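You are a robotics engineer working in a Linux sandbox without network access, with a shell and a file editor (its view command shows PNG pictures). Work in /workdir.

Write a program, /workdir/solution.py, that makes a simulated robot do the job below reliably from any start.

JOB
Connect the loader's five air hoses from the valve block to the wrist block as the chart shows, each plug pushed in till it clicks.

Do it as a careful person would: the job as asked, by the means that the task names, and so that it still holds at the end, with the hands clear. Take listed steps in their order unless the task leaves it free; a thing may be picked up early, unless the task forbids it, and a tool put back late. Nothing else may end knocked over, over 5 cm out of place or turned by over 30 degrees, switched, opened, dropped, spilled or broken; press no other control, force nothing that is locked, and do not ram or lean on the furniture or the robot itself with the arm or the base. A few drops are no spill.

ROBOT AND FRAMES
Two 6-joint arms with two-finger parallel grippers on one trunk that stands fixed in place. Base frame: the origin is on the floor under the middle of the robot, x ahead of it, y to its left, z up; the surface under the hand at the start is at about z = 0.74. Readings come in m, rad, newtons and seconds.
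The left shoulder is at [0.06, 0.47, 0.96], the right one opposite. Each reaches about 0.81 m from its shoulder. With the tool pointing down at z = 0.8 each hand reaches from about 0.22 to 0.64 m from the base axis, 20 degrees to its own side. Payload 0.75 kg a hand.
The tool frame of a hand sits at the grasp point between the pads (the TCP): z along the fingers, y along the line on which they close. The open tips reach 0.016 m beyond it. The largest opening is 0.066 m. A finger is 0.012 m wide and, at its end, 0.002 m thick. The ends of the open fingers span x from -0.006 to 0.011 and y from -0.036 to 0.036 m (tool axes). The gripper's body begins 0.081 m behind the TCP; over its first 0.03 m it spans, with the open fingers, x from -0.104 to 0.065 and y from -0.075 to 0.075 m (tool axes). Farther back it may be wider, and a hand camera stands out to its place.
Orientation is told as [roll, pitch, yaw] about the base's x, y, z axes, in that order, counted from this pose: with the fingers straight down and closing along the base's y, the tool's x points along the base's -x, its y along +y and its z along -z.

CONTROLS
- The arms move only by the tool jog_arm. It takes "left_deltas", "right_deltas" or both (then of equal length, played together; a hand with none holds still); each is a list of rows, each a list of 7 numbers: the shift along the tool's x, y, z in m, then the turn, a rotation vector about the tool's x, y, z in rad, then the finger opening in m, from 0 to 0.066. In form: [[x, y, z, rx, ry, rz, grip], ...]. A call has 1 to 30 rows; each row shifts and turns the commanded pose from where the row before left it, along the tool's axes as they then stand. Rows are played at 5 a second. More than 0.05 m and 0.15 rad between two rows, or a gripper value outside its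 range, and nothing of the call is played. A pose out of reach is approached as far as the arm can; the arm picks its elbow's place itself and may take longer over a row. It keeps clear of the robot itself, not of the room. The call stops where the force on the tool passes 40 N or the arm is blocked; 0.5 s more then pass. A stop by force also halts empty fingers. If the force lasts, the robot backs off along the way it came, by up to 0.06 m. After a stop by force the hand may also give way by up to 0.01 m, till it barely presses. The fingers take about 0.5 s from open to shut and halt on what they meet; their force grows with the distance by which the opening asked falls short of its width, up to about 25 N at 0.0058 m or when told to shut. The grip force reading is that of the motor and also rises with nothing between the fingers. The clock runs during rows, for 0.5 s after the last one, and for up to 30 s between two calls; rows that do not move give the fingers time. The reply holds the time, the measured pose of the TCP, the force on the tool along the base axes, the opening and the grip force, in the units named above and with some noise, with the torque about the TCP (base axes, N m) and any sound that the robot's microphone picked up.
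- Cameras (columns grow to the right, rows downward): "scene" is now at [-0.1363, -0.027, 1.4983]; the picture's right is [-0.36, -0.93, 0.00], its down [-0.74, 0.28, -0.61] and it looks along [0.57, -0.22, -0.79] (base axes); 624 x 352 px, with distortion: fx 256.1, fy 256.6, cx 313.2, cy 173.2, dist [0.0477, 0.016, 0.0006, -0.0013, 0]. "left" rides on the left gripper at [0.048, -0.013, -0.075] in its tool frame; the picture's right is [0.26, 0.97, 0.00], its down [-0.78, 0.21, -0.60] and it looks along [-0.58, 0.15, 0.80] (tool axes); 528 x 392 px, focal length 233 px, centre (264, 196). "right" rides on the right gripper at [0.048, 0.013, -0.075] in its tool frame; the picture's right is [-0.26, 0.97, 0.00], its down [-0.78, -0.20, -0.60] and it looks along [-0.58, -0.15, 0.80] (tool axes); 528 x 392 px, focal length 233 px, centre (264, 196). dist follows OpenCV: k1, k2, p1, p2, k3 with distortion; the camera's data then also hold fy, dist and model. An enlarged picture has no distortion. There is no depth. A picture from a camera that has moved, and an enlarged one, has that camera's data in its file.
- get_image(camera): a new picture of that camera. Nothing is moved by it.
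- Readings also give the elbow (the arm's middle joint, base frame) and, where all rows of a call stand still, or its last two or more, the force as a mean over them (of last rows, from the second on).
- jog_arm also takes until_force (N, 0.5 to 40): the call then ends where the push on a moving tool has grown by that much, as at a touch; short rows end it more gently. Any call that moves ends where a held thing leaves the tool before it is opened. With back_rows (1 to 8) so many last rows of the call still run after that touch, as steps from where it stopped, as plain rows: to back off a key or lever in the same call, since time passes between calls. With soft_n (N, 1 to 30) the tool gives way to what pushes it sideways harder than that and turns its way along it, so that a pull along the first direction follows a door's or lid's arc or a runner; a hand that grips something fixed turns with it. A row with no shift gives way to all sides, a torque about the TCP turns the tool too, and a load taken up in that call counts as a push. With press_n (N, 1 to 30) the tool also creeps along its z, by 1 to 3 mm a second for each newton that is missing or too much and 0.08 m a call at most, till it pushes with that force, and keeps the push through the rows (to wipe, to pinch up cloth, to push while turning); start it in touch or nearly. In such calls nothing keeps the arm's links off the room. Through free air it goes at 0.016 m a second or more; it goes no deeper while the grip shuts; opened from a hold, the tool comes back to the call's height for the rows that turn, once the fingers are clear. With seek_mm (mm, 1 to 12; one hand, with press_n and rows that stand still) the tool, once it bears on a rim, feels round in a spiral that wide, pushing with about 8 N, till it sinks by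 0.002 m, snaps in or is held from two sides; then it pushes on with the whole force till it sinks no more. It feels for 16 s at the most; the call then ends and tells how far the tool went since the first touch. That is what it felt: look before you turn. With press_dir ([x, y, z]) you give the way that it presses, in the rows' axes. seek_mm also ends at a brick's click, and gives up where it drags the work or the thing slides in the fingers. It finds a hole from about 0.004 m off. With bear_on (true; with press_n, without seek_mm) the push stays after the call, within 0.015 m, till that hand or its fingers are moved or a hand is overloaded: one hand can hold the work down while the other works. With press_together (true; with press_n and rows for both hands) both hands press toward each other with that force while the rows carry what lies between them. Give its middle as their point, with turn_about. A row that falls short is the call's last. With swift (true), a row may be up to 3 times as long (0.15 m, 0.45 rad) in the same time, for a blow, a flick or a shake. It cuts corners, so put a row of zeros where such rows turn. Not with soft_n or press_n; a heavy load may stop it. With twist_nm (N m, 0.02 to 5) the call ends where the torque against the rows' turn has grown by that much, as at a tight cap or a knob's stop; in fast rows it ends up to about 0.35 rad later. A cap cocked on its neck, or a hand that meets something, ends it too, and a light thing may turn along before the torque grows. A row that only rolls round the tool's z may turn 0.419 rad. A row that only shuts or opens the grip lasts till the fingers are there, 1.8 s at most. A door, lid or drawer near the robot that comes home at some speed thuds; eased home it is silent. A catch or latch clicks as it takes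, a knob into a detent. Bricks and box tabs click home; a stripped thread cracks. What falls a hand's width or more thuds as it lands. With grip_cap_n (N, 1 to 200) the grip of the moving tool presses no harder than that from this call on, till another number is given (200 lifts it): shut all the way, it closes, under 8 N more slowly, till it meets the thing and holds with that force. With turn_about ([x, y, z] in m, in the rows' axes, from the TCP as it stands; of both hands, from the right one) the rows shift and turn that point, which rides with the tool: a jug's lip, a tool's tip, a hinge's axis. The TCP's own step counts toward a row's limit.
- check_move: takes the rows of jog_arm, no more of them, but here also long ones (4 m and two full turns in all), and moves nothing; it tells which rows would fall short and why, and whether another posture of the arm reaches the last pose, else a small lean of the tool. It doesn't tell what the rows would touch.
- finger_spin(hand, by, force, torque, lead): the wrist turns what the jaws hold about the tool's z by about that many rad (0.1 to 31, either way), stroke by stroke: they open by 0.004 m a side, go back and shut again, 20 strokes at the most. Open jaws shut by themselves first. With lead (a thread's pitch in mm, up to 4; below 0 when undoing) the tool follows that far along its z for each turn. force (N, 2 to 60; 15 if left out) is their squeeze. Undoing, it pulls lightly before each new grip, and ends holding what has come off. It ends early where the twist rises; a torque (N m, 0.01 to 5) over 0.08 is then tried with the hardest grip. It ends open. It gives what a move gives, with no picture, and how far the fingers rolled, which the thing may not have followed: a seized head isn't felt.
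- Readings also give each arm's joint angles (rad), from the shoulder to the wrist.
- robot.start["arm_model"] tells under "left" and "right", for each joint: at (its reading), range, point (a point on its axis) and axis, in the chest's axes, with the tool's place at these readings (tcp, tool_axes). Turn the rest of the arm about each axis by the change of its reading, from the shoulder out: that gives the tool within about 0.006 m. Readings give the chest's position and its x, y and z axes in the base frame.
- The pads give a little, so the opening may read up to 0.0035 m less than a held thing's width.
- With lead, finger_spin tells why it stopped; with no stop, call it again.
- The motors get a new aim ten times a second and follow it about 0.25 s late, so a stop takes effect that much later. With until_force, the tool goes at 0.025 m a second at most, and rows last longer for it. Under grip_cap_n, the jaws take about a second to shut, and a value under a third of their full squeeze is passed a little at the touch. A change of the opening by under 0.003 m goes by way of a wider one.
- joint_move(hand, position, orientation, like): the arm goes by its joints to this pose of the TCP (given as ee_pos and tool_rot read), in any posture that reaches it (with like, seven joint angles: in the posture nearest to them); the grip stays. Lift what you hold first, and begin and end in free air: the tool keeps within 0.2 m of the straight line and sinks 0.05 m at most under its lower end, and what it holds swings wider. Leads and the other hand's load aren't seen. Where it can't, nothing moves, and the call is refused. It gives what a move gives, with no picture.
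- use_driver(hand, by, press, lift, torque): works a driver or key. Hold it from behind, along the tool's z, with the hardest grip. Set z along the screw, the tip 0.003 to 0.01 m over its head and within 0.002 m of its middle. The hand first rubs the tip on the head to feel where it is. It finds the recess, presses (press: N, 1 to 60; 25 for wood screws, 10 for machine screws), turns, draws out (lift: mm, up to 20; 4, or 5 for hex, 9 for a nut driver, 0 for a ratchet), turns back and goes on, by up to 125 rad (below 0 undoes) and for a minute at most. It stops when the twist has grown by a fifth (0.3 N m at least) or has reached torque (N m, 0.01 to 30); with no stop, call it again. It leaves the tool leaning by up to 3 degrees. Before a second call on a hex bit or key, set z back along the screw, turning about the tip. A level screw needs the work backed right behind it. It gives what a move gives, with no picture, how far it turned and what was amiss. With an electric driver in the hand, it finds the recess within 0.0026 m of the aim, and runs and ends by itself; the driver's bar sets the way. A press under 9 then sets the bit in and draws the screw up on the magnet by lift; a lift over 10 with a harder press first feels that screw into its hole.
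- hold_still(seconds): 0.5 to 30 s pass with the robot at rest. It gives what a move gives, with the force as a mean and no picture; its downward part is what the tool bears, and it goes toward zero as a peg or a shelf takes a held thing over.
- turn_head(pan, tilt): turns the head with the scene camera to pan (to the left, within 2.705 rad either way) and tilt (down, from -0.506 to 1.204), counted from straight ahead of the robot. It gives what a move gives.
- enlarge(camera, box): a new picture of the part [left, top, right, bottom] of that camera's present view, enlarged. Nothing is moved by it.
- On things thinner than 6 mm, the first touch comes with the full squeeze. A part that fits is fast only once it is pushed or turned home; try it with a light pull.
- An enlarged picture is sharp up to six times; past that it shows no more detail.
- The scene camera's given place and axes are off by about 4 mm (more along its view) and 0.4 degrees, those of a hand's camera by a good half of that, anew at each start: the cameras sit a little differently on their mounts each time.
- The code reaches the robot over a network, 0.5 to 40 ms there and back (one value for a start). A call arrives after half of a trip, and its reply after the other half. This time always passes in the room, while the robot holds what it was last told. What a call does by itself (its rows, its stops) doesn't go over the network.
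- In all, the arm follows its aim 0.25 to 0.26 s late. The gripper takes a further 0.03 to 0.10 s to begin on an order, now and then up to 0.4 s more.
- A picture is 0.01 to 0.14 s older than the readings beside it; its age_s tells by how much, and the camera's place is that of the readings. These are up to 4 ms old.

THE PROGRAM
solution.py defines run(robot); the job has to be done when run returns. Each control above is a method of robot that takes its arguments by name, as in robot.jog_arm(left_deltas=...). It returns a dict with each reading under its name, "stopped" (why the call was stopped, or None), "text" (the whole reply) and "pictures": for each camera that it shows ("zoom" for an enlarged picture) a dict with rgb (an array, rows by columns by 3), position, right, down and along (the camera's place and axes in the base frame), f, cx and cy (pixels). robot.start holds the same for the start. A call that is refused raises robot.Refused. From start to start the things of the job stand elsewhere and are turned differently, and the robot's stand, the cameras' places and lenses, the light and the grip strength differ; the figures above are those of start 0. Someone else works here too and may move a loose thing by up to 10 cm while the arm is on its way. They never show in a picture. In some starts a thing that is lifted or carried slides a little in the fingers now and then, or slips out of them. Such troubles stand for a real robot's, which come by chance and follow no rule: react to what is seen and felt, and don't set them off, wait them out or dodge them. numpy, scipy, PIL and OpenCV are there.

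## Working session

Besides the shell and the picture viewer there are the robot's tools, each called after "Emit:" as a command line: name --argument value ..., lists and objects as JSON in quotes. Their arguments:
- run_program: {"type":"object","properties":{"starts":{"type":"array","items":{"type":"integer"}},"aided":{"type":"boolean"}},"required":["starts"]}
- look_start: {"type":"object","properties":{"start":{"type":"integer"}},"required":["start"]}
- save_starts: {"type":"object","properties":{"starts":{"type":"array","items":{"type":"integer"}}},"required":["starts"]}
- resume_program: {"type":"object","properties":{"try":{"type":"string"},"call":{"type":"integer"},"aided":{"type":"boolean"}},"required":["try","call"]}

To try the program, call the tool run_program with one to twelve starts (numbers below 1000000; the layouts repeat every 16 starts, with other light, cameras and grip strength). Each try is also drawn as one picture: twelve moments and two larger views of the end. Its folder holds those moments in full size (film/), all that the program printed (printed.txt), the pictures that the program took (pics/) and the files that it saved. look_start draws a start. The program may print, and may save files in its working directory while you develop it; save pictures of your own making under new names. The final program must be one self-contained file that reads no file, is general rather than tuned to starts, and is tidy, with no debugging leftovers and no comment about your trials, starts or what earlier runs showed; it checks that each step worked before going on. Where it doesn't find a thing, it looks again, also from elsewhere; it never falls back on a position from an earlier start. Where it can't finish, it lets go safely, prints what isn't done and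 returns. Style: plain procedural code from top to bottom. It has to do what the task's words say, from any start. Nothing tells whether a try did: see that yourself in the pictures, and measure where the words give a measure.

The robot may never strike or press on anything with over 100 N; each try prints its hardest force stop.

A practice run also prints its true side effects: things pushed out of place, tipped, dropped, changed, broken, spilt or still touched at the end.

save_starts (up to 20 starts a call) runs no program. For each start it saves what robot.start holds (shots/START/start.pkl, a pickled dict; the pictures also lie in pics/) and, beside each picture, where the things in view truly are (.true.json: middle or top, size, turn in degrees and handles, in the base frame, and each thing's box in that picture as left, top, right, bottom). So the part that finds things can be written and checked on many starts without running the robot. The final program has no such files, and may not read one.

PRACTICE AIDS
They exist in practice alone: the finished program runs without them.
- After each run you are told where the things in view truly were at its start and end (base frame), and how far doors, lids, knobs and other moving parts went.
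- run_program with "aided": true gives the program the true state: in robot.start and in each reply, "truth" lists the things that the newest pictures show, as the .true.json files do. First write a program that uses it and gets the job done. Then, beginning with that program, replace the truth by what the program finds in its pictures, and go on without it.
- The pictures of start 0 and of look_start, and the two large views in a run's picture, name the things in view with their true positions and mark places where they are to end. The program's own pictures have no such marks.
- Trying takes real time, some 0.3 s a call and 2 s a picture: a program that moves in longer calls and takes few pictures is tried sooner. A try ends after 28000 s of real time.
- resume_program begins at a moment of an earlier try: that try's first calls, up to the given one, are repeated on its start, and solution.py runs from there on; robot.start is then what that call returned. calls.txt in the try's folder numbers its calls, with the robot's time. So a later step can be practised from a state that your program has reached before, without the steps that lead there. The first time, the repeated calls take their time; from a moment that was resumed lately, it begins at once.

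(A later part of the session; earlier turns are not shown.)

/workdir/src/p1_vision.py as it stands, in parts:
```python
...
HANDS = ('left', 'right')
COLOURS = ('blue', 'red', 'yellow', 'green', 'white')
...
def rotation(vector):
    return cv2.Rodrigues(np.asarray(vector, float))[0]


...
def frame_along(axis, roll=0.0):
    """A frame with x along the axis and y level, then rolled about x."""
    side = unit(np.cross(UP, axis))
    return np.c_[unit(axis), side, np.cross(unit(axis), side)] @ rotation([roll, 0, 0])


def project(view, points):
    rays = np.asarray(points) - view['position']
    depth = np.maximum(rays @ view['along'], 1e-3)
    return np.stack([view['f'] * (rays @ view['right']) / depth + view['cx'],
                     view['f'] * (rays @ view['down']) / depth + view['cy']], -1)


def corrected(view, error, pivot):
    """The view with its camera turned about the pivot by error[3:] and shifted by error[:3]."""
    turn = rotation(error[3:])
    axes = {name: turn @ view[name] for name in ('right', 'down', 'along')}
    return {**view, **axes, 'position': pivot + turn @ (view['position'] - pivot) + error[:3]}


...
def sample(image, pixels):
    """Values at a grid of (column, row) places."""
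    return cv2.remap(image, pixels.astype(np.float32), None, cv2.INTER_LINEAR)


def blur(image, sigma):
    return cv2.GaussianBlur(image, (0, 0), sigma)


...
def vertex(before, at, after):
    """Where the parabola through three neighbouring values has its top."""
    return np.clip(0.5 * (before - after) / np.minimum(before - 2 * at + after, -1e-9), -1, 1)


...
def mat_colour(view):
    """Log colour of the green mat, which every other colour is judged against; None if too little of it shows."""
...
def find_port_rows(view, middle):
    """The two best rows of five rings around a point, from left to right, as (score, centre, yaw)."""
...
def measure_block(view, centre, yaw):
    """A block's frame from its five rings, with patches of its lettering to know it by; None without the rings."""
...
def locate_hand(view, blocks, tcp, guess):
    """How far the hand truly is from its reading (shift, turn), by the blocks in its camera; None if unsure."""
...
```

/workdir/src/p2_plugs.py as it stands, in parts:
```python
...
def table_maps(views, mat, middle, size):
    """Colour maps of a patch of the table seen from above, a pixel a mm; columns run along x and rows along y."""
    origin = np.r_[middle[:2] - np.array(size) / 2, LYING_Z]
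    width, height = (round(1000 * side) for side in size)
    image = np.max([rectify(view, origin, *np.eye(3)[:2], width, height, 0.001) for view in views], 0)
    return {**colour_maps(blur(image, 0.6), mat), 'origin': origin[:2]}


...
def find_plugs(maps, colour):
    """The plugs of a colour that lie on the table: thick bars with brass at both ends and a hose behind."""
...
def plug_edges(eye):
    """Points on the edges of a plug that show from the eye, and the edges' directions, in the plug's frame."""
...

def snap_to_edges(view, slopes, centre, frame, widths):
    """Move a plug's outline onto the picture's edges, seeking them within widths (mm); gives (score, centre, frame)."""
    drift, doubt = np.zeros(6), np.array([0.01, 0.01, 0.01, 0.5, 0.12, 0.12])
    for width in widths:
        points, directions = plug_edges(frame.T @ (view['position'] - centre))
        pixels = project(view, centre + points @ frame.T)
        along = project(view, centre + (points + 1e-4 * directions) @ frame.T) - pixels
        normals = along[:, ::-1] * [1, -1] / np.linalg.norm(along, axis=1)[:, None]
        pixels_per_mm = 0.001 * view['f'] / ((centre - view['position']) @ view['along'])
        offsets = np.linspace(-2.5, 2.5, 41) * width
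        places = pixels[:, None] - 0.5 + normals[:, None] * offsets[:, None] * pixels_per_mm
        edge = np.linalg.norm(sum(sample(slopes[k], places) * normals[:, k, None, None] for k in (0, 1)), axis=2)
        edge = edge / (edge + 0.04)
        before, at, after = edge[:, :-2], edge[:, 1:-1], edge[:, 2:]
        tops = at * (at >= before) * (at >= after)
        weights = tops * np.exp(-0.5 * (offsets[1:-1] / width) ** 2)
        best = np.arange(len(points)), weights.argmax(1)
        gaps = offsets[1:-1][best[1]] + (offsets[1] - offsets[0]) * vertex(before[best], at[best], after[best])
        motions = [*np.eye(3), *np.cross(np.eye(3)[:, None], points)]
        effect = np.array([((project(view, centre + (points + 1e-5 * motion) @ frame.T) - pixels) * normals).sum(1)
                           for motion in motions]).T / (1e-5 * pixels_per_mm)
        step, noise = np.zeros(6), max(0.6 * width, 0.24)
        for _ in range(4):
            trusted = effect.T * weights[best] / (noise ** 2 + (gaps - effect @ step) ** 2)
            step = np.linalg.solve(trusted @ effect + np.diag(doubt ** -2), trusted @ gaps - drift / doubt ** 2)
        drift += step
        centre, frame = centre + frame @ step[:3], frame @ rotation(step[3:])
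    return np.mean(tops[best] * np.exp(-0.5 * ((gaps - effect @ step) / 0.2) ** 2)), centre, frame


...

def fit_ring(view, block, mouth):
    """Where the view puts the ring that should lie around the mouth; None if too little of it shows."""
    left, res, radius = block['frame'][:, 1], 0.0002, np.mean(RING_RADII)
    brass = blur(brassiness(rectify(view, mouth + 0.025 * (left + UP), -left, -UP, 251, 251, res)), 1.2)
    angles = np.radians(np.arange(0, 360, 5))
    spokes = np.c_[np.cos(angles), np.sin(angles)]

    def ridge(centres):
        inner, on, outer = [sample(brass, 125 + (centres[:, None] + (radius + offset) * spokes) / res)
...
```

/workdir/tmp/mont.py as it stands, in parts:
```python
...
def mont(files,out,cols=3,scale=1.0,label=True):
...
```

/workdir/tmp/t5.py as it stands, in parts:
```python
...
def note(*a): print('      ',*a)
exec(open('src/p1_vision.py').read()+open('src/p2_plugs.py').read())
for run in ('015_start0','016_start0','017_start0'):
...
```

```bash
cd /workdir; python3 - <<'E'
s=open('src/p2_plugs.py').read()
a=s.index("def snap_to_edges"); b=s.index("def fit_ring")
s=s[:a]+'''def outline(view, centre, frame):
    """A plug's edge points in its own frame, their pixels and normals in the view, and the pixels in a mm."""
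    points, directions = plug_edges(frame.T @ (view['position'] - centre))
    pixels = project(view, centre + points @ frame.T)
    along = project(view, centre + (points + 1e-4 * directions) @ frame.T) - pixels
    normals = along[:, ::-1] * [1, -1] / np.linalg.norm(along, axis=1)[:, None]
    return points, pixels, normals, 0.001 * view['f'] / ((centre - view['position']) @ view['along'])


def edge_strength(slopes, places, normals):
    """From 0 to 1, how sharply the picture changes along each normal, at a row of places for each."""
    change = sum(sample(slopes[k], places - 0.5) * normals[:, k, None, None] for k in (0, 1))
    return 1 - 0.04 / (np.linalg.norm(change, axis=2) + 0.04)


def slide_to_edges(view, slopes, centre, frame):
    """The centre, up to 6 mm across the view, at which a plug's outline covers the most edges."""
    _, pixels, normals, pixels_per_mm = outline(view, centre, frame)
    steps = np.arange(-6, 6.1, 0.4)
    shifts = np.stack(np.meshgrid(steps, steps), -1).reshape(-1, 2)
    right, down = shifts[edge_strength(slopes, pixels[:, None] + shifts * pixels_per_mm, normals).mean(0).argmax()]
    return centre + 0.001 * (right * view['right'] + down * view['down'])


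def snap_to_edges(view, slopes, centre, frame, widths):
    """Move a plug's outline onto the picture's edges, seeking them within widths (mm); gives (score, centre, frame)."""
    drift, doubt = np.zeros(6), np.array([0.01, 0.01, 0.01, 0.5, 0.12, 0.12])
    for width in widths:
        points, pixels, normals, pixels_per_mm = outline(view, centre, frame)
        offsets = np.linspace(-2.5, 2.5, 41) * width
        edge = edge_strength(slopes, pixels[:, None] + normals[:, None] * offsets[:, None] * pixels_per_mm, normals)
        before, at, after = edge[:, :-2], edge[:, 1:-1], edge[:, 2:]
        tops = at * (at >= before) * (at >= after)
        weights = tops * np.exp(-0.5 * (offsets[1:-1] / width) ** 2)
        best = np.arange(len(points)), weights.argmax(1)
        gaps = offsets[1:-1][best[1]] + (offsets[1] - offsets[0]) * vertex(before[best], at[best], after[best])
        motions = [*np.eye(3), *np.cross(np.eye(3)[:, None], points)]
        effect = np.array([((project(view, centre + (points + 1e-5 * motion) @ frame.T) - pixels) * normals).sum(1)
                           for motion in motions]).T / (1e-5 * pixels_per_mm)
        step, noise = np.zeros(6), max(0.6 * width, 0.24)
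        for _ in range(4):
            trusted = effect.T * weights[best] / (noise ** 2 + (gaps - effect @ step) ** 2)
            step = np.linalg.solve(trusted @ effect + np.diag(doubt ** -2), trusted @ gaps - drift / doubt ** 2)
        drift += step
        centre, frame = centre + frame @ step[:3], frame @ rotation(step[3:])
    return np.mean(tops[best] * np.exp(-0.5 * ((gaps - effect @ step) / 0.2) ** 2)), centre, frame


def fit_plug(view, guesses):
    """The plug's pose that fits the picture best, from guesses of (centre, axis), as (score, centre, frame)."""
    logs = np.log(view['rgb'].astype(np.float32) + 20)
    soft, sharp = [[cv2.Sobel(blur(logs, sigma), -1, *order, scale=1 / 8) for order in ((1, 0), (0, 1))]
                   for sigma in (1.8, 1.0)]
    starts = [(centre, frame_along(axis, roll)) for centre, axis in guesses for roll in np.radians(range(0, 60, 10))]
    rough = [snap_to_edges(view, sharp, slide_to_edges(view, soft, centre, frame), frame, (1.0, 0.7, 0.5))
             for centre, frame in starts]
    rough.sort(key=lambda fit: -fit[0])
    fine = [snap_to_edges(view, sharp, centre, frame, (0.7, 0.5, 0.35, 0.25)) for _, centre, frame in rough[:3]]
    return max(fine, key=lambda fit: fit[0])


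'''+s[b:]
open('src/p2_plugs.py','w').write(s)
E
python3 tmp/t5.py | grep -v "ring \["| grep -v block | cut -c1-170
cat > tmp/t6.py <<'E'
import sys,pickle,glob,time,numpy as np
sys.path.insert(0,'tmp'); from mont import mont
np.set_printoptions(precision=1,suppress=True,linewidth=200)
def note(*a): pass
exec(open('src/p1_vision.py').read()+open('src/p2_plugs.py').read())
ims=[]
for s in (0,4,5,9,12,14):
    log=pickle.load(open(f'runs/018_start{s}/log.pkl','rb'))
    T=[t for l in log for t in l[2].get('truth',[]) if t['name'].endswith('plug')]
    Z=[list(r['pictures'].values())[0] for n,k,r,_ in log if n=='enlarge' and k['camera']=='scene']
    rows=find_port_rows(Z[0],np.array([0.55,-0.08])); B=[measure_block(z,*r[1:]) for z,r in zip(Z[1:3],rows)]
    for h in HANDS:
        V=[]
        for n,k,r,_ in log:
            if 'left_ee_pos' in r: last=r
            if k.get('camera')==h: V.append((list(r['pictures'].values())[0],np.array(last[h+'_ee_pos'])))
        err=locate_hand(V[0][0],B,V[0][1],np.zeros(6)); out=[]
        for i,(v,tcp) in enumerate(V[6:]):
            v=corrected(v,err,tcp)
            M=table_maps([v],mat_colour(v),tcp,(0.2,0.2))
            p=min([p for c in COLOURS for p in find_plugs(M,c)],key=lambda p:np.linalg.norm(p['centre']-tcp))
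            sc,c,F=fit_plug(v,[(p['centre'],p['frame'][:,0])])
            out.append(f"{p['colour'][0]} {sc:.2f} {(c-p['centre'])*1e3} {np.degrees(F[2,0]):.0f} c{p['crowding']:.1f}")
            im=np.ascontiguousarray(v['rgb'][...,::-1]).copy()
            for u in outline(v,c,F)[1]: cv2.circle(im,tuple(((u-0.5)*16).astype(int).tolist()),12,(255,0,255),-1,cv2.LINE_AA,4)
            u=project(v,c).astype(int); ims.append(np.pad(im,((100,100),(100,100),(0,0)))[u[1]:u[1]+200,u[0]+20:u[0]+180])
        print(s,h,' | '.join(out))
mont(ims,'tmp/a.png',10)
E
python3 tmp/t6.py
```

```text
015_start0 25 0.67 [-3.4586  3.4306 13.7664] [-0.8749  0.0115  0.4842] tip-mouth [-112.3579   96.0856  -41.149 ] [[0.408, 0.155, 0.749]] 0.36
015_start0 27 0.62 [-3.4273  3.6872 12.9227] [-0.8771 -0.0057  0.4803] tip-mouth [-118.2471  100.8334   22.2417] [[0.402, 0.16, 0.81]] 0.35
016_start0 25 0.67 [-3.4586  3.4306 13.7664] [-0.8749  0.0115  0.4842] tip-mouth [-112.3579   96.0856  -41.149 ] [[0.408, 0.155, 0.749]] 0.33
016_start0 27 0.62 [-3.4273  3.6872 12.9227] [-0.8771 -0.0057  0.4803] tip-mouth [-118.2471  100.8334   22.2417] [[0.402, 0.16, 0.81]] 0.3
016_start0 34 0.62 [-3.7442  3.2684 14.7677] [-0.8838 -0.0006  0.4679] tip-mouth [-26.1224  -0.2019  -3.5204] [[0.465, 0.079, 0.782]] 0.27
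016_start0 40 0.61 [-3.4164  3.1671 14.1093] [-0.889  -0.0013  0.4579] tip-mouth [-7.3418 -0.9782 -0.4009] [[0.484, 0.078, 0.784]] 0.31
016_start0 48 0.65 [-2.9927  3.3033 13.9733] [-0.881   0.0001  0.473 ] tip-mouth [ 1.2894 -2.6439 -6.1287] [[0.492, 0.076, 0.78]] 0.3
016_start0 73 0.65 [-2.0465  3.3409 13.974 ] [-0.8461 -0.0051  0.533 ] tip-mouth [ 1.1159  0.6068 -3.3385] [[0.492, 0.08, 0.784]] 0.38
017_start0 25 0.67 [-3.4586  3.4306 13.7664] [-0.8749  0.0115  0.4842] tip-mouth [-112.3579   96.0856  -41.149 ] [[0.408, 0.155, 0.749]] 0.37
017_start0 27 0.62 [-3.4273  3.6872 12.9227] [-0.8771 -0.0057  0.4803] tip-mouth [-118.2471  100.8334   22.2417] [[0.402, 0.16, 0.81]] 0.33
017_start0 34 0.63 [-3.6012  3.4816 15.1983] [-0.8801  0.0024  0.4748] tip-mouth [-31.6706  -1.9488  -3.0907] [[0.459, 0.077, 0.783]] 0.34
017_start0 40 0.61 [-3.3992  3.2786 14.5505] [-0.8897 -0.0005  0.4566] tip-mouth [-9.7613 -0.3468  1.6688] [[0.481, 0.079, 0.787]] 0.37
017_start0 49 0.6 [-3.8826  3.5741 15.2711] [-0.9024  0.0139  0.4306] tip-mouth [3.8309 1.3375 0.0485] [[0.493, 0.08, 0.785]] 0.47
017_start0 74 0.55 [6.1642 2.9115 8.4908] [-0.8495  0.0429  0.5258] tip-mouth [14.3753  2.6526 -1.2221] [[0.504, 0.08, 0.785]] 0.47
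0 left b 0.56 [-1.1  0.9 -5.7] 3 c0.0 | w 0.59 [-0.1  2.4 -6.5] 3 c0.0 | g 0.63 [ 0.9  2.2 -7.1] 3 c0.0 | r 0.51 [ 1.7  3.9 -8. ] 2 c0.5 | y 0.65 [-0.5  3.5 -7.5] 2 c0.0
0 right b 0.44 [ 1.   2.6 -0.7] 3 c0.5 | w 0.62 [-1.1  2.2  0.7] 0 c0.6 | g 0.56 [-0.4  1.  -1.3] 3 c0.0 | r 0.56 [ 1.   3.4 -0.6] 2 c0.0 | y 0.61 [ 0.7  2.6 -1. ] 2 c0.0
4 left b 0.59 [ 1.  -6.   3.5] 1 c0.0 | w 0.59 [ 1.2 -3.6  0.9] 2 c0.0 | g 0.59 [ 0.6 -4.7  3.3] 1 c0.0 | r 0.60 [-0.1 -2.4 -0.4] 2 c0.0 | y 0.67 [ 0.3 -0.1 -2.9] 2 c0.0
4 right b 0.61 [-0.2  1.6 -1.9] 2 c0.0 | w 0.63 [1.1 2.4 0.6] -1 c0.0 | g 0.54 [-0.6  2.1 -0.5] 1 c0.0 | r 0.60 [-0.3  1.5 -0.7] -0 c0.0 | y 0.62 [-0.3  1.8  0.2] 1 c0.0
5 left g 0.55 [-0.4 -1.2 -2.6] 2 c0.0 | b 0.60 [-0.2 -1.9 -1.5] 1 c0.0 | r 0.59 [ 0.6 -1.4 -0.9] 1 c0.0 | w 0.54 [ 0.4 -2.2 -1.3] 1 c0.0 | y 0.60 [ 0.5 -0.5 -2.4] 2 c0.0
5 right g 0.60 [-1.   4.2  1.9] 2 c0.0 | b 0.63 [0.7 5.2 4. ] 1 c0.8 | r 0.59 [-0.7  3.7  2.9] 1 c0.0 | w 0.57 [-0.4  2.9  0.9] 2 c0.0 | y 0.58 [0.  2.8 2. ] 1 c0.0
9 left b 0.58 [-0.3 -0.4 -3.2] 2 c0.0 | g 0.60 [ 0.6 -1.2 -2.7] 3 c0.3 | r 0.58 [ 0.4 -1.5 -3.2] 1 c0.0 | w 0.62 [ 0.  -0.8 -3.5] 3 c0.0 | y 0.63 [ 0.5  2.  -5.2] 2 c0.0
9 right b 0.57 [-0.1 -2.  -7.2] 3 c0.0 | g 0.58 [-0.7 -2.2 -6. ] 3 c0.0 | r 0.63 [-1.2 -0.1 -5.2] 2 c0.0 | w 0.61 [-1.2 -1.7 -5. ] 3 c0.0 | y 0.56 [-0.1 -1.3 -6.3] 3 c0.0
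12 left b 0.62 [-0.8  1.7 -6.3] 3 c0.0 | w 0.62 [ 0.5 -0.7 -2.7] 3 c0.0 | r 0.62 [ 0.6 -0.9 -2.1] 3 c0.0 | g 0.61 [-1.1 -2.  -0.4] 2 c0.5 | y 0.64 [ 0.6 -0.8 -1.6] 3 c0.0
12 right b 0.60 [-0.4  0.9 -2.9] 2 c0.0 | w 0.65 [ 0.3  0.8 -1.7] 1 c0.0 | r 0.60 [ 0.4  1.1 -1.1] -0 c0.8 | g 0.57 [-0.8  0.1 -3.1] 2 c0.0 | y 0.62 [ 0.   0.9 -2.2] 1 c0.0
14 left g 0.59 [-0.1 -1.8 -0.3] 3 c0.0 | b 0.56 [ 0.  -2.3 -0. ] 4 c0.0 | w 0.58 [ 0.7 -2.5  0.2] 3 c0.0 | r 0.64 [ 1.3  0.8 -3.6] 3 c0.9 | y 0.65 [ 0.4 -0.3 -2.4] 2 c0.0
14 right g 0.51 [ 0.6  2.9 -0. ] -2 c0.0 | b 0.59 [ 0.7  1.4 -1.3] 2 c0.0 | w 0.57 [-0.2  1.4 -0.5] 1 c0.0 | r 0.55 [ 0.4  0.7 -2.1] 1 c0.0 | y 0.54 [ 0.4  1.3 -1.9] 2 c0.1
```

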